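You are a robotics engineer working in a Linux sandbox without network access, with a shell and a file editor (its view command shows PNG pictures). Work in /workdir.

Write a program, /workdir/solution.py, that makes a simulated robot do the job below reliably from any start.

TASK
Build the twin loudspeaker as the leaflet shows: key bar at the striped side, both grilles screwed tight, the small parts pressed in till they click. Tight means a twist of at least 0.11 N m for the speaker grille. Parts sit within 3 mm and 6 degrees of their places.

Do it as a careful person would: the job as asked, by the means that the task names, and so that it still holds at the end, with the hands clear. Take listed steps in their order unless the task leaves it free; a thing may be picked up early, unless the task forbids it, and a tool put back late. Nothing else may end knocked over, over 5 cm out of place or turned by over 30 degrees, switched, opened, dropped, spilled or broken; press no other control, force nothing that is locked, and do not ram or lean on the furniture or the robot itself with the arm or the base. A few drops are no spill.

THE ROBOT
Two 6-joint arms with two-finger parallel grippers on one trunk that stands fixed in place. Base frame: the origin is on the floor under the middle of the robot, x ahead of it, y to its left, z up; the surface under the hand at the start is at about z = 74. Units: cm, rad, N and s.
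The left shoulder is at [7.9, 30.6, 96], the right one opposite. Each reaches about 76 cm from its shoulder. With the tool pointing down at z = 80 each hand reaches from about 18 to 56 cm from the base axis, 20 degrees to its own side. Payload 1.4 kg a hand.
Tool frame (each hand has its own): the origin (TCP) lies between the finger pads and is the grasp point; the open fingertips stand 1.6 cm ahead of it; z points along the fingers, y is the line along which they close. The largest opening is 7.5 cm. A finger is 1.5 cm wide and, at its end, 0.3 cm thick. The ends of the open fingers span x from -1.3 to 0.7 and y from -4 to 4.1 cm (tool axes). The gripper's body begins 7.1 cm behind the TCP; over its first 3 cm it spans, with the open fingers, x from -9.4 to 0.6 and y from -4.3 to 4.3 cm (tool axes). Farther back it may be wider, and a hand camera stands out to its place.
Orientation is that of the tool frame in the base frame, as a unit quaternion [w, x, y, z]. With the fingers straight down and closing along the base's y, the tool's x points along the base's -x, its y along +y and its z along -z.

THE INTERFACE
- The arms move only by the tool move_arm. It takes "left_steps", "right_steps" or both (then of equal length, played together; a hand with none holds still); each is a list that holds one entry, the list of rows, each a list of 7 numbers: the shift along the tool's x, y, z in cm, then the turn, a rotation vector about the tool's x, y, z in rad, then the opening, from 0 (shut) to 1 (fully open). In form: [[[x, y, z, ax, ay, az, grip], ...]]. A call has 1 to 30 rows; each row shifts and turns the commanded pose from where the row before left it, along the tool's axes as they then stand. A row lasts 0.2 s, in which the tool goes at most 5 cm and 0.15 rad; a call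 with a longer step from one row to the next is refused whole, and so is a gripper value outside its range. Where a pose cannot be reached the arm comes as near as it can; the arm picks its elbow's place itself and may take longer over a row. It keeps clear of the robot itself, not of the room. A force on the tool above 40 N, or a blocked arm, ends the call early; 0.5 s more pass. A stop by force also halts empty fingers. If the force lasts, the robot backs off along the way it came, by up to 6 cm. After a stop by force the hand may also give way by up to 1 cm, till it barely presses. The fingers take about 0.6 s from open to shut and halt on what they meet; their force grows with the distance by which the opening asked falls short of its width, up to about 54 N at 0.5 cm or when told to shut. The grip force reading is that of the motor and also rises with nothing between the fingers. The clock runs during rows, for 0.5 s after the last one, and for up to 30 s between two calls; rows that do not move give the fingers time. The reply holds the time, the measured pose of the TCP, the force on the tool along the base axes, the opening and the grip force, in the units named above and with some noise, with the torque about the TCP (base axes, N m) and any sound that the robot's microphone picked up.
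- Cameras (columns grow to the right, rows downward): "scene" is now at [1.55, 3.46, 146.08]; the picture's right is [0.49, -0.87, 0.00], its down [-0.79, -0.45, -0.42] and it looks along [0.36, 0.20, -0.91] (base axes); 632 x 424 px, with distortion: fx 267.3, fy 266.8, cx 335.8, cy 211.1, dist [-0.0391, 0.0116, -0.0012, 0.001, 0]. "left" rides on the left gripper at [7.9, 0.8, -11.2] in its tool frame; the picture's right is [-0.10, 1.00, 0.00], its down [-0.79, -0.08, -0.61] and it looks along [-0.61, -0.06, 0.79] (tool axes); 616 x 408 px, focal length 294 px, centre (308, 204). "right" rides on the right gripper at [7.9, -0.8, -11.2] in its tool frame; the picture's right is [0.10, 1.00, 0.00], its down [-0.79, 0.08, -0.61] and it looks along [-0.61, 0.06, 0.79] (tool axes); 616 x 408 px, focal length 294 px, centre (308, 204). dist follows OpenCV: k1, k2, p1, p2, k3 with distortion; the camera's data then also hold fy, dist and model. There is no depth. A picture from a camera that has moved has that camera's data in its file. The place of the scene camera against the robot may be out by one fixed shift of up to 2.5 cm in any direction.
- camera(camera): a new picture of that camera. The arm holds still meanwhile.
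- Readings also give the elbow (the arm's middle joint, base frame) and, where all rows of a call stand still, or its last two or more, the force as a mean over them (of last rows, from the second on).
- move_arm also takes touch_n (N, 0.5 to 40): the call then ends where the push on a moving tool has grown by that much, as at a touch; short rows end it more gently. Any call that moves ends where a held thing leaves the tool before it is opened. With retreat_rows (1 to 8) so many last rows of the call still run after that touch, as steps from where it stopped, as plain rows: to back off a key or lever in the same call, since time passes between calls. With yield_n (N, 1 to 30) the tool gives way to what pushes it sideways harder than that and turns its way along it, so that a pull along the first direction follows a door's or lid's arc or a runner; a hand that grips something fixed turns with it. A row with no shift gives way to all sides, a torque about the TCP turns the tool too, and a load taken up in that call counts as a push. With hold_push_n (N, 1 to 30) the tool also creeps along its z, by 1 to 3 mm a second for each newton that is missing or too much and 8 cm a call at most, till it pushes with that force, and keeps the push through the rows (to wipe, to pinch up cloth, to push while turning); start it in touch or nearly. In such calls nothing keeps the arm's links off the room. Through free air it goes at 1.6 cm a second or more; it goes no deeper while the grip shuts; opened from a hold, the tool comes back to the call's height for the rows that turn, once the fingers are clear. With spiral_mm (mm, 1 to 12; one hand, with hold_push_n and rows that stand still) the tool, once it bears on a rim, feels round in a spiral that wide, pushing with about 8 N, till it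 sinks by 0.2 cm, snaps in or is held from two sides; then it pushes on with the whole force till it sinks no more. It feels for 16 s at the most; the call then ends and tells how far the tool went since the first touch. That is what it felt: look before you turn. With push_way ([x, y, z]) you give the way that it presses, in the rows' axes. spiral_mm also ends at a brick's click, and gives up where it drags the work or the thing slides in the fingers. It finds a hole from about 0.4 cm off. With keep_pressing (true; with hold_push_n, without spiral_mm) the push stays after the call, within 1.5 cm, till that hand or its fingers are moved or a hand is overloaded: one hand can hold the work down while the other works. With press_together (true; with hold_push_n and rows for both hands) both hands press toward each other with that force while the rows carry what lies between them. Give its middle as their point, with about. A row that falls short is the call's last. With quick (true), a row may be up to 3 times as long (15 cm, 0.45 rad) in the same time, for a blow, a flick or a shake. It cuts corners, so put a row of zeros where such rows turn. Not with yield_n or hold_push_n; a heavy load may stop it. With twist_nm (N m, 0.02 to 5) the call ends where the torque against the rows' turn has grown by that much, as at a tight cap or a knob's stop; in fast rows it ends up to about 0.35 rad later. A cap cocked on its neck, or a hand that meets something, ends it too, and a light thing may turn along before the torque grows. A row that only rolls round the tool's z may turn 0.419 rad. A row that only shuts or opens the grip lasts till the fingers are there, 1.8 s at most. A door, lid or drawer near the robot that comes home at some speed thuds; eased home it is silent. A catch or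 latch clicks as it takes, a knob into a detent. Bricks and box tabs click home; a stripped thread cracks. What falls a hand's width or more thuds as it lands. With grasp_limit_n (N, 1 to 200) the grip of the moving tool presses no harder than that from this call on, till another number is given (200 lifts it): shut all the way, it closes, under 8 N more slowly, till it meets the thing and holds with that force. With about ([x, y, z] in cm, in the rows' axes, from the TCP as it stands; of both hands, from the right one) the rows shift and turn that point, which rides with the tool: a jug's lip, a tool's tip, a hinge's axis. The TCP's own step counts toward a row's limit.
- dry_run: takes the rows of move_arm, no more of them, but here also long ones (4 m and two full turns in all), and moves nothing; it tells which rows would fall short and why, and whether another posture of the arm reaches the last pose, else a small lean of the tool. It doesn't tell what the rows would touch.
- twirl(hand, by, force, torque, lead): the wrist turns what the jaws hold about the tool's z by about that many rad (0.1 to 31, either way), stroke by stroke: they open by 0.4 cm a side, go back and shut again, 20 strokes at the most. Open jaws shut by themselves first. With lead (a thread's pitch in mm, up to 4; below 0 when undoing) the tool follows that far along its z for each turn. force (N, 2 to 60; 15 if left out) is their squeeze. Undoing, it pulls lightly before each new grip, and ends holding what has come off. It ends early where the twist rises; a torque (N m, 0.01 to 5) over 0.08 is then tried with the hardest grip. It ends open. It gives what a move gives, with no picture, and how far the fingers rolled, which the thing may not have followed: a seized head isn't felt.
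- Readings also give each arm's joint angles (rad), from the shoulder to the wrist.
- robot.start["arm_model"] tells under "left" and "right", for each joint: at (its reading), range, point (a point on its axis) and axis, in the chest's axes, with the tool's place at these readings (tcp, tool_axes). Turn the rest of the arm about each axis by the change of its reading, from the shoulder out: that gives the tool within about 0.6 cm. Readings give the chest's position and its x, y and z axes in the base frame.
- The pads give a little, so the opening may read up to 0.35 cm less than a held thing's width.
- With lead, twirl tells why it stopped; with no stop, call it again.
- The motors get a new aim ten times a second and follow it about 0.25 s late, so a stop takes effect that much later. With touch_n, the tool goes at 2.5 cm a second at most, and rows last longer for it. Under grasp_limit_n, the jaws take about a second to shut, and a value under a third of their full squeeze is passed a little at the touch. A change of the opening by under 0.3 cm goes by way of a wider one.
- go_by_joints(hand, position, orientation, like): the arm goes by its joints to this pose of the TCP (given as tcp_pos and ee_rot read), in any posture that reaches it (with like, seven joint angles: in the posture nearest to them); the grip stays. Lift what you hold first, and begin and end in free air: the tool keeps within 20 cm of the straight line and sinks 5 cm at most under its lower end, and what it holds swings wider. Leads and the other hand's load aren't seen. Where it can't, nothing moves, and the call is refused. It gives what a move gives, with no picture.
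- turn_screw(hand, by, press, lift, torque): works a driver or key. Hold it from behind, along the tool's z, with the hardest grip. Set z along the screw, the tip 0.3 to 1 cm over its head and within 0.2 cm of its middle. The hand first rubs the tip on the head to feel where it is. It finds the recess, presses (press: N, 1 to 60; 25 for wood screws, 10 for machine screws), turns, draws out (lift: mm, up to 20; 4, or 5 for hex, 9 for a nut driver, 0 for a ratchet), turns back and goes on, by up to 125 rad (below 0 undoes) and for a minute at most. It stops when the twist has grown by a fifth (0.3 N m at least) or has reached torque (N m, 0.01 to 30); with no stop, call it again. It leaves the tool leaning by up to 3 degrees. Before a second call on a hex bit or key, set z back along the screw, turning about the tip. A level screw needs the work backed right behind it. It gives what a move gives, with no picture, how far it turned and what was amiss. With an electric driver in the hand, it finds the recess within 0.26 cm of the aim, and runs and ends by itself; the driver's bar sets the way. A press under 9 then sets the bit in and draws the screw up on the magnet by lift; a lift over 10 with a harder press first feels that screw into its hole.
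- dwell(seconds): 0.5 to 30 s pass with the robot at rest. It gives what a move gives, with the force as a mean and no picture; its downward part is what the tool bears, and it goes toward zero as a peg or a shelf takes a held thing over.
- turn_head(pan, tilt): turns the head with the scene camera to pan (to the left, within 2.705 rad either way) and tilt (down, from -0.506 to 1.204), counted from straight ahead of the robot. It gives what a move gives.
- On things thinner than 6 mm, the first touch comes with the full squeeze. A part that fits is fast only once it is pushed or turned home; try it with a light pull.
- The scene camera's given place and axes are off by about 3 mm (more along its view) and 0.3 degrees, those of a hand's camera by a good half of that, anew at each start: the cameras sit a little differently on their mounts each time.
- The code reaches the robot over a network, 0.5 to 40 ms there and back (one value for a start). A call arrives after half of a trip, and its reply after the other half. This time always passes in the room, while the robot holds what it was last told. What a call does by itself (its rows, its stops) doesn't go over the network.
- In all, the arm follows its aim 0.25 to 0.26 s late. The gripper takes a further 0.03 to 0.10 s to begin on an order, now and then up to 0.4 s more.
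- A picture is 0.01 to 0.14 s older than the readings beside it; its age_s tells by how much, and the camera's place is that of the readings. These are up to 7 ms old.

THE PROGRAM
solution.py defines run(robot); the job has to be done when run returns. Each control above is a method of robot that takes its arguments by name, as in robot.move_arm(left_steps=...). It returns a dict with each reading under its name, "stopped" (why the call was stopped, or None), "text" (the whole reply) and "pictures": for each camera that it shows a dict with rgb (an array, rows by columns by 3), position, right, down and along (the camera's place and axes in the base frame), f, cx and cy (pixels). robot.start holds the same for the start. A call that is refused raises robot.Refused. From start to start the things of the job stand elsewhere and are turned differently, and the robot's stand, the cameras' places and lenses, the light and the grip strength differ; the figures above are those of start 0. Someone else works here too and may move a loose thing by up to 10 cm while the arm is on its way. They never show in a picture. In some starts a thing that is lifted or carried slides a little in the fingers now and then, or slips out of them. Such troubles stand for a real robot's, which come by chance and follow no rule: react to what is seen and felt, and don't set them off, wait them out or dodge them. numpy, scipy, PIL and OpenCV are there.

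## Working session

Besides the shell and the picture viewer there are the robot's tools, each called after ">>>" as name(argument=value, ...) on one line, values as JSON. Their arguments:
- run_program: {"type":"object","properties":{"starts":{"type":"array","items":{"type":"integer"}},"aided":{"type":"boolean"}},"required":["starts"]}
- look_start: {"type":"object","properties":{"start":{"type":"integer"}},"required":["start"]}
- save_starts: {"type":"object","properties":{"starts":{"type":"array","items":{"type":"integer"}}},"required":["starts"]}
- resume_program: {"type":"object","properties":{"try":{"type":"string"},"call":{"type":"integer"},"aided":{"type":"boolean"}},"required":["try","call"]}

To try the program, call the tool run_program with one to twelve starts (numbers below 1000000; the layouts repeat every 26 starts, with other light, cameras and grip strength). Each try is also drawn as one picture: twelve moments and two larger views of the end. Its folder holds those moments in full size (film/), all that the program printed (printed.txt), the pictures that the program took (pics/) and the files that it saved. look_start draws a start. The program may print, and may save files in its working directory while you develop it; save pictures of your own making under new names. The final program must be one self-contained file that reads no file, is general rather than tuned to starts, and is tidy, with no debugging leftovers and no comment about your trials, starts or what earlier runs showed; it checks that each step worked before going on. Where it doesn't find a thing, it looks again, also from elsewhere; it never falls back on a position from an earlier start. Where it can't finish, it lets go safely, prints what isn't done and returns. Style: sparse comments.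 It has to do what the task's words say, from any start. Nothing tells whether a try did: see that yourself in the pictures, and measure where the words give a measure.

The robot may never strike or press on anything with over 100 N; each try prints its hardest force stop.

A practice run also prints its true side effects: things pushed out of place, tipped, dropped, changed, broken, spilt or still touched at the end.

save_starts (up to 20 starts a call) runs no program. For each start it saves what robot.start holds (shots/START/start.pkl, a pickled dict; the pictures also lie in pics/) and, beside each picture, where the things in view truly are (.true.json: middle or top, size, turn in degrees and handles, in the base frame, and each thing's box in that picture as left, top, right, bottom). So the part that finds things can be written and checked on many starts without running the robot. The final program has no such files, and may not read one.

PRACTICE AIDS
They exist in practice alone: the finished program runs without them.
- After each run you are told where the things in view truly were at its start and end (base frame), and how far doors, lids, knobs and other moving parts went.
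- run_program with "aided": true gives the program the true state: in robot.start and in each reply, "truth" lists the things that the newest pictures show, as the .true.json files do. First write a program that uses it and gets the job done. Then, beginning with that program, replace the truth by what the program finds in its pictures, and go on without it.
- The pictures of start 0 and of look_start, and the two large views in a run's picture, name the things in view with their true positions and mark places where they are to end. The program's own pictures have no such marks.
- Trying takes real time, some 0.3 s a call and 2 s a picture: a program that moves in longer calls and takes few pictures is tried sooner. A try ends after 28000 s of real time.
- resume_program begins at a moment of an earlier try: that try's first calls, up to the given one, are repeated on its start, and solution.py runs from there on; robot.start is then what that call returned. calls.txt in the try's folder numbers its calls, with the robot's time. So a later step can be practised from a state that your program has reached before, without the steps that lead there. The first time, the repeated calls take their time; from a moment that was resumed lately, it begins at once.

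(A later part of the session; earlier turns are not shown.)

```bash
cd /workdir; cat src/f_arm.py src/g_things.py
```

```text
# ---------------------------------------------------------------- an arm

MOUNT, ZERO, GIVE, STAND, SLACK, WANDER = slice(0, 6), slice(6, 12), slice(12, 18), slice(18, 23), slice(23, 29), slice(29, 35)
WANDER_SIGMA = np.radians([0.07, 0.07, 0.1, 0.12, 0.08, 0.12])
BACKLASH = np.radians([0.125, 0.01, 0.01, 0.02, 0.05, 0.03])
STIFFNESS = np.array([80.0, 80, 80, 10, 10, 10])
SMOOTH = [1, 3, 4]


class Trouble(Exception):
    """A step can't be done as planned."""


class Arm:
    """Tracks the aim that the robot holds, and models where the hand truly is for a joint reading."""

    def __init__(self, robot, side, belief):
        self.robot, self.side, self.belief = robot, side, belief
        self.at = belief.block(np.r_[0.15, 0.15, 0.18, [0.0025] * 3, [0.04] * 6, 0, 0.003, 0.004, 0.012, 0.012, 0.012,
                                     [0.3] * 3, 0.015, 0.02, 0.35 * BACKLASH, WANDER_SIGMA])
        self.x[SLACK], self.x[GIVE] = BACKLASH, [0, 0.002, 0.002, 0.011, 0.011, 0.011]
        self.q, self.slack, self.bias, self.drag, self.load = None, np.zeros(6), np.zeros(6), np.zeros(6), 0.0
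        self.grip, self.held, self.told, self.adrift, self.clicks = 1.0, None, [], True, 0
        self.note(robot.start)
        self.aim = self.q.copy()
        self.body, self.room = body_points(side)

    @property
    def x(self):
        return self.belief.x[self.at]

    @property
    def mount(self):
        return cam_mount(self.side).nudged(self.x[MOUNT])

    @property
    def tool(self):
        return self.model(self.q)[0]

    pose = tool

    def errors(self):
        return self.belief.rows((self.at, self.model(self.q)[1]))

    def points(self, width=None, load=None):
        """Points of the hand, and of a load in the tool's frame, with the room that each needs."""
        more = finger_points(self.width if width is None else width)
        if load is not None:
            more = np.r_[more, load]
        return np.r_[self.body, more], np.r_[self.room, np.zeros(len(more))]

    def doubt(self):
        return np.sqrt(np.linalg.eigvalsh(self.belief.spread(self.errors()[:3]))[-1])

    def torques(self, q):
        pts, axes, tool = chain(self.side, q)
        spots = [(pts[1] + pts[2]) / 2, (pts[2] + pts[3]) / 2, (pts[3] + pts[4]) / 2,
                 tool([-4.4, 0, -15]), tool([-4, 0, -9]), tool.p]
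        mass = np.triu(np.ones((6, 6)), -1) * [1.3, 1.0, 0.45, 0.4, 0.7, self.load]
        lever = mass @ spots - mass.sum(1)[:, None] * pts
        return 0.0981 * (lever[:, 0] * axes[:, 1] - lever[:, 1] * axes[:, 0])

    def stand(self):
        x, p = self.x[STAND], shoulder(self.side)
        return Pose(p + x[:3], rotm([x[3], x[4], 0])) @ Pose(-p)

    def bent(self, q):
        x = self.x
        return x[ZERO] + x[GIVE] * self.torques(q) - x[SLACK] * self.slack + x[WANDER]

    def model(self, q):
        """The tool's true pose, and how it changes with the arm's errors."""
        pts, axes, tool = chain(self.side, q + self.bent(q))
        J = np.vstack([np.cross(axes, tool.p - pts).T, axes.T])
        A = np.c_[np.zeros((6, 6)), J, J * self.torques(q), carried(pts[0], tool.p)[:, :5], -J * self.slack, J]
        return self.stand() @ tool, A

    def joints(self, pose, margin=0.03):
        """The readings at which the tool truly has this pose, or None."""
        true = ik(self.side, self.stand().inv @ pose)
        if true is None:
            return None
        q = true - self.bent(true - self.x[ZERO])
        return q if np.all(q > Q_LO + margin) and np.all(q < Q_HI - margin) and q[2] > BEND + 0.1 + 2 * margin else None

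    def note(self, reply):
        q = np.delete(reply[self.side + "_joint angles"], 2)
        self.read = Pose(reply[self.side + "_tcp_pos"],
                         Rotation.from_quat(np.roll(reply[self.side + "_ee_rot"], -1)).as_matrix())
        J = jacobian(self.side, q)
        noise = np.diag(np.square([8, 8, 8, 0.7, 0.7, 0.7]))
        self.moved(q + J.T @ np.linalg.solve(J @ J.T + noise, self.read.minus(fk(self.side, q))))
        self.width, self.force = reply[self.side + "_gripper_width"], np.array(reply[self.side + "_force"])
        self.reply = reply
        sounds = " ".join(line for line in reply["text"].split("\n") if line.startswith("heard"))
        self.clicks += "snap" in sounds or "click" in sounds

    def moved(self, q):
        if self.q is not None:
            step = q - self.q
            self.slack = np.clip(self.slack + step / BACKLASH, -1, 1)
            at = slice(self.at.start + WANDER.start, self.at.stop)
            self.belief.fade(at, np.exp(-norm(step) / 0.5 - 0.03 * min(norm(step) / 0.005, 1)), WANDER_SIGMA)
        self.q = q

    def view(self, pic=None):
        """A picture of the hand's camera, placed as the model has it."""
        view = View(pic or self.robot.camera(camera=self.side)["pictures"][self.side])
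        nominal = cam_mount(self.side)
        self.told.append((self.read.inv @ view.told).minus(nominal))
        read = view.told @ nominal.nudged(np.median(self.told, 0)).inv
        J = jacobian(self.side, self.q)
        self.moved(self.q + J.T @ np.linalg.solve(J @ J.T + np.eye(6) * 0.01, read.minus(fk(self.side, self.q))))
        view.blind, view.owner = gripper_mask(view, self.mount, self.width), self
        self.place_camera(view)
        return view

    def place_camera(self, view):
        tool, A = self.model(self.q)
        view.cam = tool @ self.mount
        A = carried(tool.p, view.cam.p) @ A
        A[:, MOUNT] = np.kron(np.eye(2), tool.R)
        view.errors = self.at, A

    def find_fingers(self, view):
        """Learn how the camera sits on the hand from where it sees the fingers."""
        blind, view.blind, view.cam = view.blind, np.zeros_like(view.blind), self.mount
        view.blind[284:] = True
        G = self.belief.rows((slice(self.at.start, self.at.start + 6), -carried(view.cam.p, np.zeros(3))))
        S = self.belief.spread(G) + np.diag(np.square([0.015, 0.008, 0.015, 0.001, 0.001, 0.001]))
        fit = seek(view, finger_shape(self.width), Pose(), np.linalg.inv(S), 11, reaches=(4, 3, 2, 1.5, 1.5))
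        if fit.match > 0.6:
            self.belief.learn(G, S, fit.pose.minus(Pose()), fit.info)
        view.blind = gripper_mask(view, self.mount, self.width)
        self.place_camera(view)
        return fit.match > 0.6

    def friction(self, q):
        """How far each joint trails its aim."""
        t = np.abs(self.torques(q))
        return np.radians([0.15, 0.1 + 0.068 * t[1], 0.07 + 0.045 * t[2], 0.22 + 0.1 * t[3], 0.3, 0.24]) * (1 + self.drag)

    def spring(self, q, force, point):
        """How far each joint's aim must lie ahead for a point of the tool to exert a force."""
        pts, axes, tool = chain(self.side, q + self.bent(q))
        return np.cross(axes, tool(point) - pts) @ force / 100 / STIFFNESS

    def neutral(self, q):
        """The aim at which the joints rest at q without help from their friction."""
        if self.held is None:
            return q + self.bias
        return q + self.bias + self.spring(q, 9.81 * self.load * UP, self.held.local(self.held.kind.centre))

    def row(self, a, b, grip):
        step = a.inv @ b
        return [*map(float, step.p), *map(float, rotv(step.R)), float(grip)]

    def send(self, rows, **options):
        """Play rows. Tells whether the robot's aim has followed them all."""
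        self.note(self.robot.move_arm(**{self.side + "_steps": [rows]}, **options))
        if self.reply["stopped"] or "out of reach" in self.reply["text"]:
            self.aim = self.q.copy()
            self.adrift |= "is now the measured one" not in self.reply["text"]
            return False
        return True

    def play(self, path, speed=1.0, rest=0, **options):
        """Lead the aim through joint positions. Tells whether it got to the last one."""
        path = [np.clip(q, np.maximum(Q_LO + 0.01, [-9, -9, BEND + 0.08, -9, -9, -9]), Q_HI - 0.01) for q in path]
        rows, pose = [], fk(self.side, self.aim)
        for a, b in zip([self.aim] + path, path):
            v = jacobian(self.side, (a + b) / 2) @ (b - a)
            n = int(max(norm(v[:3]) / 4.9, norm(v[3:]) / 0.147) / speed) + 1
            while True:
                poses = [pose] + [fk(self.side, a + (b - a) * (i + 1) / n) for i in range(n)]
                leg = np.array([self.row(p, r, self.grip) for p, r in zip(poses, poses[1:])])
                if norm(leg[:, :3]).max() < 4.95 * speed and norm(leg[:, 3:6]).max() < 0.149:
                    break
                n += 1
            rows, pose = rows + leg.tolist(), poses[-1]
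        rows += [self.row(pose, pose, self.grip)] * rest
        if not all(self.send(rows[i:i + 30], **options) for i in range(0, len(rows), 30)):
            return False
        self.aim = path[-1]
        return True

    def resync(self):
        """In free air: give the robot a fresh aim, after a call that has left it unknown."""
        pose, q = self.read, self.q
        try:
            self.note(self.robot.go_by_joints(hand=self.side, position=pose.p.tolist(), like=np.insert(q, 2, 0).tolist(),
                                              orientation=np.roll(Rotation.from_matrix(pose.R).as_quat(), 1).tolist()))
        except self.robot.Refused:
            return
        self.aim, self.adrift = q, bool(self.reply["stopped"])

    def lead(self, path, **options):
        """Like play, for readings to be reached: the aim runs ahead of them by the joints' friction."""
        aims, way = [], np.clip((self.aim - self.neutral(self.q)) / self.friction(self.q), -1, 1)
        for a, b in zip([self.q] + path, path):
            way = np.clip(way + (b - a) / np.radians(0.1), -1, 1) * (np.abs(b - a) > np.radians(0.03))
            aims.append(self.neutral(b) + way * self.friction(b))
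        return self.play(aims, **options)

    def line(self, goal, start=None, step=1.5):
        """Readings along a straight way of the tool, or None."""
        start = start or self.tool
        d = goal.minus(start)
        n = int(max(norm(d[:3]) / step, norm(d[3:]) / 0.14)) + 1
        path = [self.joints(start.nudged(d * (i + 1) / n), 0.0) for i in range(n)]
        return None if any(q is None for q in path) else path

    def poised(self, step):
        """The aim at which the joints are about to take this step, and the others rest."""
        lag, way = self.aim - self.neutral(self.q), np.sign(step)
        play = self.friction(self.q)
        return self.neutral(self.q) + np.where(step == 0, 0.3 * np.clip(lag, -play, play), way * np.clip(lag * way, play, 2.5 * play))

    def leverage(self, q, point):
        tool, A = self.model(q)
        return carried(tool.p, tool(point)) @ A[:, ZERO]

    def settle(self, goal, within, tries=8, point=(0, 0, 0), turn=0.012):
        """Creep till a point of the tool is within so much of its place. Small errors are left to the wrist."""
        weight = 1 / np.r_[np.zeros(3) + within, np.zeros(3) + turn]
        for left in range(tries, -1, -1):
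            miss = np.r_[goal(point) - self.tool(point), goal.minus(self.tool)[3:]] * weight
            if np.abs(miss).max() < 1 or not left:
                break
            step, before = self.fewest_joints(self.leverage(self.q, point) * weight[:, None], miss), self.q
            if not self.play([self.poised(step) + step]):
                raise Trouble("the %s arm was stopped" % self.side)
            way, play = np.sign(step), self.friction(self.q)
            more = np.clip((self.aim - self.neutral(self.q)) / play - way, -0.6, 0.6) * ((self.q - before) * way > 0.002)
            self.bias = np.clip(self.bias + 0.08 * more * play, -0.5 * play, 0.5 * play)
            self.drag = np.clip(self.drag + 0.12 * more * way, -0.4, 0.8)
        return np.abs(miss).max()

    @staticmethod
    def fewest_joints(J, miss):
        """The step that removes most of the miss, given that each joint that moves lands a little off."""
        scatter = norm(J, 0) * np.radians([0.09, 0.12, 0.3, 0.13, 0.12, 0.12])
        best = np.inf, None
        for n in range(1, 64):
            use = np.array([n >> j & 1 for j in range(6)], bool)
            step = np.zeros(6)
            step[use] = np.linalg.solve(J[:, use].T @ J[:, use] + np.eye(use.sum()) / 0.04 ** 2, J[:, use].T @ miss)
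            cost = norm(miss - J @ step) ** 2 + 0.5 * (scatter[use] ** 2).sum()
            if cost < best[0]:
                best = cost, step
        return best[1]

    def glide(self, shift, point):
        """A short straight move of a point of the tool. The elbow, which sticks and jerks, stays out of it."""
        n = int(norm(shift) / 0.3) + 1
        steps = np.zeros((n + 1, 6))
        for i in range(n):
            steps[i + 1] = steps[i]
            steps[i + 1, SMOOTH] += np.linalg.solve(self.leverage(self.q + steps[i], point)[:3, SMOOTH], shift / n)
        steps *= np.abs(steps[-1]) > np.radians(0.06)
        return self.play(list(self.poised(steps[-1]) + steps))

    def bear(self, force, point):
        """In touch with something: press straight down on it with so many newtons."""
        ahead = self.spring(self.q, -force * UP, point)
        aim = self.neutral(self.q) + ahead + 0.5 * np.clip(ahead, -self.friction(self.q), self.friction(self.q))
        return self.play(list(np.linspace(self.aim, aim, 5)[1:]), rest=1)

    def set_grip(self, width, rest=1, **options):
        self.grip = float(np.clip(width / OPEN, 0, 1))
        return self.send([[0.0] * 6 + [self.grip]] * rest, **options)


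# ---------------------------------------------------------------- the head and the things

class Head:
    def __init__(self, robot, belief):
        self.robot, self.belief = robot, belief
        self.at = belief.block([1.2, 1.2, 1.2, 0.006, 0.006, 0.006])

    def view(self, pic=None):
        view = View(pic or self.robot.camera(camera="scene")["pictures"]["scene"])
        view.owner = self
        self.place_camera(view)
        return view

    def place_camera(self, view):
        view.cam, view.errors = view.told.nudged(self.belief.x[self.at]), (self.at, np.eye(6))


class Thing:
    """Its pose is kept against its parent: the room, a hand or another thing."""

    def __init__(self, belief, name, pose, spread):
        self.belief, self.name, self.kind = belief, name, KINDS[name]
        self.shape, self.sure, self.fitted, self.clicked = self.kind.shape, False, False, False
        self.at = belief.block(np.ones(6))
        self.put(pose, spread)
        belief.things.append(self)

    def __repr__(self):
        return "%s at %.1f, %.1f" % (self.name, *self.centre[:2])

    def put(self, pose, spread, turn=None):
        self.parent, self.local = None, pose
        lean = 0.001 if pose.tilt < 0.01 else 0.04
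        turn = turn or min(spread / self.kind.radius, 0.15) * (1 if self.kind.period or lean > 0.01 else 0.05)
        self.belief.reset(self.at, [spread, spread, 0.01 + lean, lean, lean, turn])

    def stir(self, shift, turn, rise=0.0, lean=0.0):
        self.belief.loosen(self.at, [shift, shift, rise, lean, lean, turn])

    @property
    def pose(self):
        return self.local if self.parent is None else self.parent.pose @ self.local

    @property
    def centre(self):
        return self.pose(self.kind.centre)

    def errors(self):
        if self.parent is None:
            return self.belief.rows((self.at, np.eye(6)))
        base = self.parent.pose
        return self.belief.rows((self.at, np.kron(np.eye(2), base.R))) \
            + carried(base.p, base(self.local.p)) @ self.parent.errors()

    def attach(self, parent):
        pose, G = self.pose, self.errors()
        if parent is not None:
            base = parent.pose
            G = np.kron(np.eye(2), base.R.T) @ (G - carried(base.p, pose.p) @ parent.errors())
            pose = base.inv @ pose
        self.belief.redefine(self.at, G)
        self.parent, self.local = parent, pose

    def expected(self, view):
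        """How the thing's apparent pose hangs on the belief, and its covariance."""
        at, A = view.errors
        p = self.pose.p
        G = self.errors() - self.belief.rows((at, carried(view.cam.p, p) @ A))
        ray = p - view.cam.p
        S = self.belief.spread(G) + np.diag(np.square([0.012] * 3 + [0.0012 + 0.025 / self.kind.size ** 2] * 3))
        S[:3, :3] += np.outer(ray, ray) * (0.0012 * norm(ray) / self.kind.size) ** 2
        return G, S

    def sight(self, view, others=(), least=0.45, wider=1.0):
        """Find it in a view near where it is expected."""
        G, S = self.expected(view)
        pose, size = self.pose, self.kind.size
        across = np.linalg.svd([pose.p - view.cam.p])[2][1:]
        reach = 3 * wider * np.sqrt(np.linalg.eigvalsh(across @ S[:3, :3] @ across.T)[-1]) * view.f[0] / norm(pose.p - view.cam.p)
        info = np.linalg.inv(S * wider ** 2)
        if reach < 3.5:
            fit = track(view, self.shape, pose, info, others, (3, 2, 1.5, 1.5))
        else:
            steps = min(int(2 * wider * np.sqrt(S[5, 5]) * size / 1.2), 4)
            fit = seek(view, self.shape, pose, info, min(reach, 70), others, np.arange(-steps, steps + 1) * 1.2 / size)
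        change = fit.pose.minus(pose)
        fit.surprise = change @ np.linalg.solve(S, change)
        fit.good = fit.match > least and fit.surprise < 40 * wider ** 2 and fit.count > 5
        return fit

    def accept(self, view, fit):
        G, S = self.expected(view)
        self.belief.learn(G, S, fit.pose.minus(self.pose), fit.info)
        view.owner.place_camera(view)
```

```bash
cd /workdir; cat src/h_find.py src/i_sight.py
```

```text
# ---------------------------------------------------------------- telling things from the table
# Colours are logarithmic and taken against the table's: brightness from and to, red and blue tint,
# the least and most of that tint, and its scatter.

PAINTS = {
    "teal": (-1.3, 0.1, -0.82, 0.32, 0.5, 1.3, 0.09), "navy": (-1.0, -0.1, -0.37, 0.51, 0.6, 1.2, 0.06),
    "blue": (-0.9, 0.15, -0.62, 0.78, 0.6, 1.15, 0.08), "slate": (-1.3, -0.3, -0.08, 0.25, 0.6, 1.2, 0.04),
    "black": (-2.5, -0.6, -0.07, 0.23, 0.3, 1.4, 0.06), "red": (-1.3, -0.15, 0.9, 0.07, 0.3, 1.3, 0.08),
    "orange": (-1.5, 0.05, 0.45, -0.55, 0.4, 1.7, 0.1), "yellow": (-0.8, 0.15, 0.13, -0.93, 0.3, 1.25, 0.08),
    "green": (-1.2, -0.2, -0.75, -0.24, 0.4, 1.4, 0.1), "cream": (-0.5, 0.6, -0.015, 0.08, None, 1.2, 0.017),
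    "foam": (-0.55, 0.55, -0.03, 0.14, None, 1.15, 0.02), "white": (-0.4, 0.75, -0.04, 0.18, None, 1.1, 0.02),
    "silver": (-0.6, 0.7, -0.095, 0.215, 0.6, 1.25, 0.04), "steel": (-1.15, 0.45, -0.07, 0.19, 0.0, 1.15, 0.035),
    "mirror": (-0.9, 0.2, -0.08, 0.19, 0.0, 1.15, 0.035), "dim": (-1.6, 0.2, -0.03, 0.1, 0.0, 1.5, 0.3),
    "mirrored table": (-0.9, 0.45, -0.07, 0.19, 0.0, 0.4, 0.04),
}


def fill(image, uv, value=1):
    cv2.fillConvexPoly(image, cv2.convexHull(np.rint(np.clip(uv, -3000, 3000) * 8).astype(np.int32)), value, shift=3)
    return image


def grown(mask, by):
    return cv2.dilate(mask.astype(np.uint8), cv2.getStructuringElement(cv2.MORPH_ELLIPSE, (2 * by + 1,) * 2)) > 0


def ramp(x, lo, hi):
    return np.clip((x - lo) / (hi - lo), 0, 1)


def silhouette(view, kind, pose):
    mask = np.zeros((view.h, view.w), np.uint8)
    for P, _ in kind.shape.lumps:
        Q = view.cam.inv(pose(P))
        if Q[:, 2].max() > 1:
            fill(mask, view.lens(Q))
    return mask > 0


class Colours:
    """A view's colours against those of the table around."""

    def __init__(self, view, seed):
        L = np.log(view.soft + 6)
        F = np.dstack([L.mean(2), L[..., 0] - L[..., 1], L[..., 2] - L[..., 1]])
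        warm = seed & (F[..., 2] < -0.06) & (np.abs(F[..., 1]) < 0.15)
        usual = np.median(F[warm], 0) if warm.sum() > 300 else np.array([4.8, 0.0, -0.19])
        D, limits = F - usual, (0.08, -0.6, 0.6)
        for _ in range(2):
            bare = (norm(D[..., 1:]) < limits[0]) & (D[..., 0] > limits[1]) & (D[..., 0] < limits[2]) & ~view.blind
            sums = cv2.resize(np.dstack([F * bare[..., None], bare]).astype(np.float32), None, fx=0.25, fy=0.25,
                              interpolation=cv2.INTER_AREA)
            sums = cv2.GaussianBlur(sums, (0, 0), 3 if view.dist is not None else 7) + 1e-3 * np.r_[usual, 1].astype(np.float32)
            D, limits = F - cv2.resize(sums[..., :3] / sums[..., 3:], F.shape[1::-1]), (0.045, -0.25, 0.1)
        self.D = D
        tint, light = norm(D[..., 1:]), D[..., 0]
        self.fore = np.max([ramp(tint + 0.04 * np.minimum(light, 0), 0.05, 0.1), ramp(-light, 0.8, 1.1),
                            ramp(light, 0.1, 0.22) * ramp(D[..., 2], 0.01, 0.035)], 0)

    def fits(self, paint, window=np.s_[:, :]):
        lo, hi, red, blue, least, most, scatter = PAINTS[paint]
        light, tint, way = self.D[window][..., 0], self.D[window][..., 1:], np.array([red, blue], np.float32)
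        share = np.clip(tint @ way / (way @ way), np.clip(1.9 * light, 0, 0.85) if least is None else least, most)
        off = norm(tint - share[..., None] * way) / scatter
        return np.exp(-0.5 * (off ** 2 + ((light - np.clip(light, lo, hi)) / 0.12) ** 2))

    def worth(self, paint, window):
        fit, fore = self.fits(paint, window), self.fore[window]
        return (fore * (1.25 * fit - 0.25) + (1 - fore) * (0.9 * fit - 1)).astype(np.float32)


class Guess:
    def __init__(self, name, pose, score, share):
        self.name, self.pose, self.score, self.share, self.match = name, pose, score, share, 0.0

    @property
    def value(self):
        return self.score * (0.3 + self.match)


class Patch:
    """A part of a view in which to try out what stands there."""

    def __init__(self, view, colours, middle, half, hidden):
        self.view, self.colours, self.middle = view, colours, np.asarray(middle, float)
        self.corner = np.rint(self.middle).astype(int) - half
        self.size = 2 * half + 1
        lo, hi = np.clip(self.corner, 0, [view.w, view.h]), np.clip(self.corner + self.size, 0, [view.w, view.h])
        self.window = np.s_[lo[1]:hi[1], lo[0]:hi[0]]
        self.inner = np.s_[lo[1] - self.corner[1]:hi[1] - self.corner[1], lo[0] - self.corner[0]:hi[0] - self.corner[0]]
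        self.open = self.padded(~hidden[self.window])
        self.maps = {}

    def padded(self, image):
        out = np.zeros((self.size, self.size), np.float32)
        out[self.inner] = image
        return out

    def worth(self, paint):
        if paint not in self.maps:
            self.maps[paint] = self.padded(self.colours.worth(paint, self.window)) * self.open
        return self.maps[paint]

    def render(self, kind, pose):
        image, paints = np.zeros((self.size, self.size), np.uint8), sorted(kind.paints)
        order = 1 if pose.inv(self.view.cam.p)[2] > kind.centre[2] else -1
        for P, paint in kind.shape.lumps[::order]:
            uv = self.view.project(pose(P)) - self.corner
            fill(image, uv - 0.4 * unit(uv - uv.mean(0)), paints.index(paint) + 1)
        paints = ["mirrored table" if paint == "mirror" and pose.tilt < 0.3 else paint for paint in paints]
        return [(paint, (image == i + 1).astype(np.float32)) for i, paint in enumerate(paints)]

    def judge(self, name, pose, slide=0):
        """How much of the picture's colour it explains, at its best shift within slide pixels."""
        layers = self.render(KINDS[name], pose)
        inner = np.s_[slide:self.size - slide, slide:self.size - slide]
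        total = sum(cv2.matchTemplate(self.worth(paint), mask[inner], cv2.TM_CCORR) for paint, mask in layers)
        v, u = np.unravel_index(total.argmax(), total.shape)
        centre = pose(KINDS[name].centre)
        pose = pose.shifted(self.view.at_height(self.view.project(centre) + [u - slide, v - slide], centre[2]) - centre)
        whole = sum(mask for _, mask in layers)
        seen = (whole[inner] * self.open[v:v + self.size - 2 * slide, u:u + self.size - 2 * slide]).sum()
        guess = Guess(name, pose, total[v, u], total[v, u] / max(seen, 1))
        guess.seen = seen / max(whole.sum(), 1)
        return guess

    def guesses(self, name, slide, toppled, floor):
        kind, out = KINDS[name], []
        for R in kind.rests[1:] if toppled else kind.rests[:1]:
            level = abs(R[2, 2]) > 0.999
            span = kind.period if level else 2 * PI
            for yaw in np.arange(0, max(span, 0.1), PI / (16 if kind.size > 10 else 8)):
                high = kind.resting(0, 0, R, floor)(kind.centre)[2]
                out.append(self.judge(name, kind.resting(*self.view.at_height(self.middle, high)[:2], rz(yaw) @ R, floor), slide))
        return out

    def refine(self, guess, others):
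        kind = KINDS[guess.name]
        lean = 0.002 if guess.pose.tilt < 0.01 else 0.06
        turn = 0.25 if kind.period or lean > 0.01 else 0.01
        fit = track(self.view, kind.shape, guess.pose, prior_info([0.5, 0.5, 0.06 + lean, lean, lean, turn]), others,
                    (5, 4, 3, 2, 1.5, 1.5) if self.size > 60 else (3, 2, 1.5, 1.5))
        guess = self.judge(guess.name, fit.pose)
        guess.match, guess.fit = fit.match, fit
        return guess


def identify(view, colours, blob, hidden, names, others=(), topple=True, floor=TABLE):
    """The likeliest thing behind a blob of pixels, or None."""
    v, u = np.nonzero(blob)
    middle = np.array([u.mean(), v.mean()])
    scale = view.f[0] / (view.cam.inv(view.at_height(middle, floor + 1))[2])
    area = len(u) / scale ** 2
    shares = {paint: colours.fits(paint, (v, u)).mean() for paint in PAINTS}
    names = [name for name in names if area > 0.03 * KINDS[name].radius ** 2
             and max(shares[paint] for paint in KINDS[name].paints) > 0.15]
    if not names:
        return None
    slide = int(min(max(np.ptp(u), np.ptp(v)) / 2, 45) + 3)
    patches = {name: Patch(view, colours, middle, int(1.25 * KINDS[name].radius * scale) + slide + 2, hidden) for name in names}
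    best = None
    for toppled in (False, True)[:1 + topple]:
        found = sorted((g for name in names for g in patches[name].guesses(name, slide, toppled, floor)), key=lambda g: -g.score)
        for guess in found[:8 if toppled else 4]:
            if guess.score > max(0.7 * found[0].score, 0.6 * best.score if best else 0):
                guess = patches[guess.name].refine(guess, others)
                if best is None or guess.value > best.value * (1.2 if toppled and best.pose.tilt < 0.01 else 1):
                    best = guess
        if best and best.match > 0.7 and best.score > 0.65 * len(u):
            break
    return best


# ---------------------------------------------------------------- looking

LARGE = ("case", "rack", "baffle", "leaflet")
SMALL = [name for name in KINDS if name not in LARGE]


def blobs(mask, least):
    n, labels, stats, _ = cv2.connectedComponentsWithStats(mask.astype(np.uint8))
    return [labels == i for i in 1 + np.argsort(-stats[1:, 4]) if stats[i, 4] >= least]


def hull_of(mask):
    return cv2.convexHull(cv2.findNonZero(mask.astype(np.uint8)))[:, 0]


class Sight:
    """Keeps the list of things up to date from pictures."""

    def __init__(self, robot):
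        self.robot, self.belief = robot, Belief()
        self.arms = [Arm(robot, side, self.belief) for side in SIDES]
        self.head = Head(robot, self.belief)
        self.things, self.table = self.belief.things, None

    def named(self, name):
        return [t for t in self.things if t.name == name]

    def add(self, name, pose, spread):
        return Thing(self.belief, name, pose, spread)

    def forget(self, thing):
        self.things.remove(thing)
        self.belief.release(thing.at)

    def inland(self, P):
        """How far points lie inside the table's edge."""
        way = unit(np.roll(self.table, -1, 0) - self.table)
        off = np.asarray(P)[..., None, :2] - self.table
        return (way[:, 0] * off[..., 1] - way[:, 1] * off[..., 0]).min(-1)

    def covers(self, view, centre, radius, but=None):
        """The things that may hide what stands at centre."""
        ray, out = centre - view.cam.p, []
        for t in self.things:
            pose = t.pose
            d = pose(t.kind.centre) - view.cam.p
            along = np.clip(d @ ray / (ray @ ray), 0, 1)
            if t is not but and norm(d - along * ray) < t.kind.radius + radius:
                near = but is not None and (t is but.parent or t.parent is but or t.parent is but.parent is not None)
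                out.append((t.shape, pose, (-0.012 if t.kind.size > 10 else 0.03) if near else 0.12))
        return out

    def observe(self, view, thing, least=0.45, wider=1.0):
        fit = thing.sight(view, self.covers(view, thing.centre, thing.kind.radius, thing), least, wider)
        if fit.good:
            thing.accept(view, fit)
        return fit

    def mask_robot(self, view):
        mask = np.zeros((view.h, view.w), np.uint8)
        if view.owner is self.head:
            fill(mask, view.project(np.array([(x, y, 96) for x in (2, 14.3) for y in (-37, 37)])))
        for arm in self.arms:
            if arm is not view.owner:
                joints, _, tool = chain(arm.side, arm.q + arm.bent(arm.q))
                bones = [joints[0], joints[2], joints[3], joints[4], tool([-3, 0, -7]), tool([5, 0, -10]), tool.p]
                for a, b in zip(bones, bones[1:]):
                    Q = view.cam.inv(np.array([p + 6 * d for p in (a, b) for d in np.r_[np.eye(3), -np.eye(3)]]))
                    if Q[:, 2].min() > 3:
                        fill(mask, view.lens(Q))
        view.blind = view.blind | (mask > 0)

    def on_table(self, view, margin=0.0):
        uv = np.dstack(np.meshgrid(np.arange(0, view.w, 4) + 1.5, np.arange(0, view.h, 4) + 1.5))
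        P = view.at_height(uv, TABLE)
        inside = self.inland(P) if self.table is not None else 1 - np.abs((P[..., :2] - [47, 0]) / [17, 35]).max(-1)
        return (cv2.resize(inside.astype(np.float32), None, fx=4, fy=4)[:view.h, :view.w] > margin) & ~view.blind

    def colours(self, view):
        if view.colours is None:
            self.mask_robot(view)
            view.colours = Colours(view, self.on_table(view))
        return view.colours

    def find_table(self, view):
        bare = cv2.morphologyEx((self.colours(view).fore < 0.3).astype(np.uint8), cv2.MORPH_OPEN, np.ones((5, 5)))
        top = blobs(bare, 5000)
        if not top:
            raise Trouble("the table isn't in sight")
        P = view.at_height(hull_of(top[0]), TABLE)[:, :2].astype(np.float32)
        self.table = cv2.convexHull(cv2.boxPoints(cv2.minAreaRect(P)))[:, 0].astype(float)

    def find_leaflet(self, view):
        colours = self.colours(view)
        paper = blobs(cv2.morphologyEx((colours.fits("white") * (colours.D[..., 0] > 0.2) * ~view.blind > 0.2).astype(np.uint8),
                                       cv2.MORPH_CLOSE, np.ones((3, 3))), 1500)
        for blob in paper:
            P = view.at_height(hull_of(blob), TABLE)[:, :2]
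            foot = P[np.argsort(P[:, 0])][0]
            legs = [(b - a) * np.sign(b[1] - a[1]) for a, b in zip(P, np.roll(P, 1, 0)) if max(a[0], b[0]) < foot[0] + 20]
            if self.inland(foot) > 0 and legs:
                way = unit(max(legs, key=lambda d: d[1]))
                base = flat(0, 0, np.arctan2(-way[0], way[1]))
                Q = P @ base.R[:2, :2]
                front = Q[Q[:, 0] < Q[:, 0].min() + 2]
                pose = base @ Pose([Q[:, 0].min(), (front[:, 1].min() + front[:, 1].max()) / 2, 0])
                return self.note_down(view, "leaflet", pose, 0.7)

    def note_down(self, view, name, pose, spread):
        """A new thing, tied to the camera that saw it."""
        thing = self.add(name, pose, 3.0)
        if pose.tilt < 0.01:
            thing.local = flat(*pose.p[:2], pose.yaw, pose.p[2] if pose.p[2] > TABLE + 0.35 else TABLE)
        across = np.linalg.svd([pose.p - view.cam.p])[2][1:]
        self.belief.know(across @ thing.expected(view)[0][:3], across @ (pose.p - thing.local.p), [spread, spread])
        view.owner.place_camera(view)
        return thing

    def find_large(self, view):
        colours, area = self.colours(view), self.on_table(view)
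        for name, paint in (("case", "teal"), ("rack", "navy"), ("baffle", "slate")):
            hidden = view.blind | self.taken(view, [t for t in self.things if t.name in LARGE and t.name != "leaflet"], 0)
            mask = (colours.fits(paint) > 0.3) & area & ~hidden & ~self.taken(view, self.named("leaflet") * (name != "case"), 0)
            found = [identify(view, colours, blob, hidden, [name], topple=False) for blob in blobs(mask, 400)[:2]]
            best = max(filter(None, found), key=lambda g: g.value, default=None)
            if best and best.share > 0.3 and not self.named(name):
                self.note_down(view, name, best.pose, 0.25).stir(0, 0.02)

    def taken(self, view, things, margin):
        mask = np.zeros((view.h, view.w), bool)
        for t in things:
            mask |= silhouette(view, t.kind, t.pose)
        return grown(mask, margin) if margin else mask

    def find_small(self, view, known, within, topple=True):
        """Guesses for whatever shows on the table besides the known things."""
        colours = self.colours(view)
        hidden = ~self.on_table(view, 1.5) | self.taken(view, known, 2)
        todo, out = blobs((colours.fore > 0.5) & ~hidden, 3), []
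        while todo:
            blob = todo.pop(0)
            v, u = np.nonzero(blob)
            spot = view.at_height([u.mean(), v.mean()], TABLE + 1)
            area = len(u) * (view.cam.inv(spot)[2] / view.f[0]) ** 2
            if norm(spot - view.cam.p) > within or not 0.3 < area < 120:
                continue
            others = [c for c in self.covers(view, spot, 3) if any(c[0] is t.shape and norm(c[1].p - t.pose.p) < 1e-6 for t in known)]
            guess = identify(view, colours, blob, hidden, SMALL, others, topple)
            if guess and guess.share > 0.15 and guess.seen > 0.25:
                out.append(guess)
                hidden = hidden | grown(silhouette(view, KINDS[guess.name], guess.pose), 2)
                todo += [b for b in blobs(blob & ~hidden, 3) if b.sum() < len(u)]
        return out
```

```bash
cd /workdir; cat src/j_motion.py
```

```text
# ---------------------------------------------------------------- getting about

PARK = np.array([-1.5, -0.2, 1.6, 1.4, PI / 2, 0])
TRUNK = Shape().box(0, 0, 14.5, 37, 60, 96)


def stance(azimuth, pitch):
    """The tool's axes with the fingers leaning by pitch toward azimuth."""
    return rz(azimuth) @ ry(-pitch) @ DOWN


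def bearing(arm, point):
    d = point - shoulder(arm.side)
    return np.arctan2(d[1], d[0]), norm(d[:2])


class Motion(Sight):
    def __init__(self, robot):
        super().__init__(robot)
        self.dice = np.random.default_rng(0)
        self.unparked = set(self.arms)

    def obstacles(self, *skip):
        return [(t.shape, t.pose.inv, t.centre, t.kind.radius, t.pose(t.kind.hull)[:, 2].max())
                for t in self.things if t not in skip and not isinstance(t.parent, Arm)]

    @staticmethod
    def clearance(P, room, obstacles, far=3.0, table=True):
        out = min(far, (P[:, 2] - room).min() - TABLE if table else far)
        if (P[:, 0] - room).min() < 14.5 + far:
            out = min(out, (TRUNK.distance(P) - room).min())
        low = P[:, 2] - room
        for shape, inverse, centre, radius, top in obstacles:
            k = np.flatnonzero(low < top + out)
            k = k[norm(P[k] - centre) - room[k] < radius + out]
            if len(k):
                out = min(out, (shape.distance(inverse(P[k])) - room[k]).min())
        return out

    def carried_points(self, arm):
        return arm.points(max(arm.width, arm.grip * OPEN), None if arm.held is None else arm.held.local(arm.held.kind.skin))

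    @staticmethod
    def raised(arm, q, height):
        pose = arm.model(q)[0]
        inward = unit((shoulder(arm.side) - pose.p) * [1, 1, 0])
        for back in (0, 0.3, 0.7, 1.2):
            higher = arm.joints(pose.shifted(height * (UP + back * inward)), 0.0)
            if higher is not None:
                return higher
        return q - [0, height / 50, 0, 0, 0, 0]

    def route(self, arm, goal):
        """Readings that lead straight up, across in free air, and straight down to goal."""
        pts, room = self.carried_points(arm)
        obstacles, want = self.obstacles(), 2.2 + 1.5 * arm.doubt()

        def free(qs):
            return self.clearance(np.concatenate([arm.model(q)[0](pts[::2]) for q in qs]), np.tile(room[::2], len(qs)),
                                  obstacles, want + 1)

        def ladder(q, extra):
            steps = [q]
            while len(steps) < 10 and (free(steps[-1:]) < want + 0.3 or extra > 0):
                extra -= 1.5 * (free(steps[-1:]) >= want + 0.3)
                steps.append(self.raised(arm, q, 1.5 * len(steps)))
            return steps

        best = -np.inf, None
        for extra, fold in ((0, 0), (1.5, 0), (3, 0), (6, 0), (3, 0.5), (6, 0.5), (9, 0), (6, 1)):
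            up, down = ladder(arm.q, extra), ladder(goal, extra)
            across = [up[-1], down[-1]]
            if fold:
                tucked = [q + fold * np.r_[0, PARK[1:4] - q[1:4], 0, 0] for q in across]
                across[1:1] = tucked
            gap = min(free(np.linspace(a, b, 2 + int(norm(b - a) / 0.06))) for a, b in zip(across, across[1:]))
            if gap > best[0]:
                best = gap, up[1:] + across[1:-1] + down[::-1]
            if gap > want:
                break
        return best[1]

    def rise(self, arm, height=2.5):
        arm.lead([self.raised(arm, arm.q, h) for h in np.linspace(0, height, 4)[1:]], speed=0.4)

    def travel(self, arm, goal, speed=0.8):
        q = arm.joints(goal, 0.0) if isinstance(goal, Pose) else goal
        if q is None:
            raise Trouble("out of reach")
        for other in self.arms:
            if other is not arm and other in self.unparked and goal is not PARK:
                self.park(other)
        self.unparked.add(arm)
        for _ in range(2):
            if arm.adrift or norm(arm.aim - arm.q) > 0.05:
                self.rise(arm, 3)
                arm.resync()
            if arm.lead(self.route(arm, q), speed=speed):
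                return
            arm.adrift = True
        raise Trouble("the %s arm was stopped on its way" % arm.side)

    def park(self, arm):
        if arm in self.unparked:
            self.travel(arm, PARK)
            self.unparked.discard(arm)

    def viewpoint(self, arm, point, azimuth, pitch, distance, row=130):
        R, mount = stance(azimuth, pitch), arm.mount
        return Pose(point - distance * unit(R @ mount.R @ [0, (row - 204) / 294, 1]) - R @ mount.p, R)

    def can_look(self, arm, pose, obstacles):
        pts, room = self.carried_points(arm)
        need = 1.5 + 2 * arm.doubt()
        return arm.joints(pose, 0.08) is not None and self.clearance(pose(pts), room, obstacles, need + 1) > need

    def look_at(self, point, distance=24, avoid=(), thing=None, arms=None):
        """A hand camera's view of point, from another side than those in avoid."""
        obstacles, options = self.obstacles(), []
        for arm in arms or self.arms:
            azimuth, reach = bearing(arm, point)
            for turn in (0, 0.4, -0.4, 0.9, -0.9, 1.5, -1.5):
                for pitch in (0.15, -0.15, 0.4, 0.65):
                    for far in (1, 1.25, 1.55):
                        pose = self.viewpoint(arm, point, azimuth + turn, pitch, distance * far)
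                        eye = pose(arm.mount.p)
                        same = sum(np.exp(-(norm(unit(eye - point) - unit(e - point)) / 0.35) ** 2) for e in avoid)
                        cost = 0.2 * abs(turn) + abs(pitch - 0.15) + 2 * (far - 1) + 2 * same + reach / 40
                        options.append((cost + 0.5 * (arm not in self.unparked), arm, pose, eye))
        best = np.inf, None, None
        for cost, arm, pose, eye in sorted(options, key=lambda o: o[0]):
            if cost < best[0] and self.can_look(arm, pose, obstacles):
                rim = point + circle(0, 0, 0.8, 0, 6)
                hidden = np.any([t.shape.hides(t.pose.inv(rim), t.pose.inv(eye), 0.2) for t in self.things
                                 if t is not thing and 1 < norm(t.centre - point) < 30] + [np.zeros(6)], 0).mean()
                best = min(best, (cost + 3 * hidden, arm, pose), key=lambda o: o[0])
        if best[1] is None:
            raise Trouble("no way to look at %.0f, %.0f" % tuple(point[:2]))
        self.travel(best[1], best[2])
        return best[1].view()

    def orient(self, view, thing):
        """Decide which way round a nearly symmetric thing stands."""
        others, pose = self.covers(view, thing.centre, thing.kind.radius, thing), thing.local
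        fits = []
        for turn in (0, PI):
            thing.local = pose @ Pose(R=rz(turn))
            fits.append(thing.sight(view, others))
        better = int(fits[1].match > fits[0].match)
        thing.local = pose @ Pose(R=rz(better * PI))
        if fits[better].good and abs(fits[0].match - fits[1].match) > 0.05:
            thing.accept(view, fits[better])
            thing.sure = True

    def calibrate(self, arm, looks):
        """Learn the arm's errors by looking at the large things from many postures."""
        good = 0
        for _ in range(looks + 6):
            targets = [t for t in self.things if t.name in ("case", "baffle", "rack")]
            obstacles, best = self.obstacles(), (-np.inf, None)
            for _ in range(150):
                thing = targets[self.dice.integers(len(targets))]
                first = arm.doubt() > 0.8
                point = thing.centre + [*self.dice.uniform(-3, 3, 2) * (not first), 1]
                turn, pitch = self.dice.uniform([-1.6, -0.25], [1.6, 0.7]) * (0.5 if first else 1)
                pose = self.viewpoint(arm, point, bearing(arm, point)[0] + turn, pitch, self.dice.uniform(20, 32) + 10 * first, 115)
                q = arm.joints(pose, 0.1)
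                if q is not None and self.can_look(arm, pose, obstacles):
                    S = self.belief.spread(self.belief.rows((arm.at, arm.model(q)[1])) * np.c_[[1, 1, 1, 15, 15, 15]])
                    gain = (1 if first else np.trace(S)) * (0.4 if thing.name == "rack" else 1 if thing.sure else 2) \
                        / norm(pose(arm.mount.p) - point)
                    best = max(best, (gain * self.dice.uniform(0.7, 1), pose), key=lambda o: o[0])
            if best[1] is None:
                raise Trouble("the %s arm can't look at the case" % arm.side)
            self.travel(arm, best[1])
            good += self.see_large(arm.view())
            if good >= looks:
                return
        raise Trouble("the %s camera doesn't find the case" % arm.side)

    def share_seen(self, view, thing):
        pose = thing.pose
        P = pose(thing.kind.skin)
        if view.cam.inv(P)[:, 2].min() < 2:
            return 0.0
        seen = view.clear(view.project(P), 2)
        for shape, at, grow in self.covers(view, thing.centre, thing.kind.radius, thing):
            seen &= ~shape.hides(at.inv(P), at.inv(view.cam.p), -0.03)
        return seen.mean()

    def see_large(self, view):
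        """Observe the case, baffle and rack as far as they show. Tells whether one was found."""
        found = False
        shown = [(self.share_seen(view, t), t) for t in self.things if t.name in ("case", "baffle", "rack")]
        for share, thing in sorted(shown, key=lambda s: -s[0] / norm(s[1].centre - view.cam.p)):
            if share > 0.4 and norm(thing.centre - view.cam.p) < 55:
                if thing.kind.period > PI and not thing.sure:
                    self.orient(view, thing)
                    found |= thing.sure
                else:
                    found |= self.observe(view, thing).good or share > 0.7 and self.observe(view, thing, 0.55, 3).good
        return found

    def scan(self, view, within=36):
        """Bring the list up to date with all that a close view shows."""
        self.see_large(view)
        known, doubtful = [], []
        for t in list(self.things):
            plain = t.name in SMALL and t.parent is None and norm(t.centre - view.cam.p) < within \
                and self.share_seen(view, t) > 0.85
            (doubtful if plain and not (t.sure and self.confirm(view, t)) else known).append(t)
        for guess in self.find_small(view, known, within + 4):
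            centre = guess.pose(KINDS[guess.name].centre)
            sure = guess.seen > 0.8 and guess.match > 0.55 and guess.share > 0.3
            twins = [t for t in self.things if t.name in SMALL and t.parent is None and norm(t.centre - centre) < 1.3
                     or t in doubtful and t.name == guess.name and norm(t.centre - centre) < 3]
            if sure or guess.match > 0.4 and not any(t in known for t in twins):
                for t in twins:
                    self.forget(t)
                thing = self.note_down(view, guess.name, guess.pose, 0.15)
                thing.sure = sure and self.observe(view, thing).good
        for t in doubtful:
            if t in self.things:
                self.forget(t)

    def confirm(self, view, thing, least=0.5):
        """Observe a thing, if both its edges and its colours are there."""
        fit = thing.sight(view, self.covers(view, thing.centre, thing.kind.radius, thing), least)
        if fit.good:
            centre = fit.pose(thing.kind.centre)
            half = int(1.4 * thing.kind.radius * view.f[0] / view.cam.inv(centre)[2]) + 3
            patch = Patch(view, self.colours(view), view.project(centre), half, view.blind)
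            fit.good = patch.judge(thing.name, fit.pose).share > 0.15
        if fit.good:
            thing.accept(view, fit)
        return fit.good

    def survey(self, pan=0.0):
        for arm in self.arms:
            self.park(arm)
        self.robot.turn_head(pan=pan, tilt=1.0)
        view = self.head.view()
        if self.table is None:
            self.find_table(view)
        if not self.named("leaflet"):
            self.find_leaflet(view)
        self.find_large(view)
        for guess in self.find_small(view, list(self.things), 150, topple=False):
            if guess.match > 0.3:
                self.note_down(view, guess.name, guess.pose, 0.3)
        return view

    def inspect(self):
        """Have a close look at each thing that isn't known for sure."""
        eyes = []
        for _ in range(40):
            todo = [t for t in self.things if t.name in SMALL and not t.sure]
            if not todo:
                return
            side = -1 if self.arms[1] in self.unparked else 1
            thing = max(todo, key=lambda t: side * t.centre[1])
            spot = thing.centre
            before = [eye for at, eye in eyes if norm(at - spot) < 2]
            if len(before) > 2:
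                self.forget(thing)
                continue
            near = [t.centre for t in todo if norm(t.centre - spot) < 12 and not before]
            view = self.look_at(np.mean(near + [spot], 0), 20 if before else 26, before, thing)
            eyes.append((spot, view.cam.p))
            self.scan(view)
```

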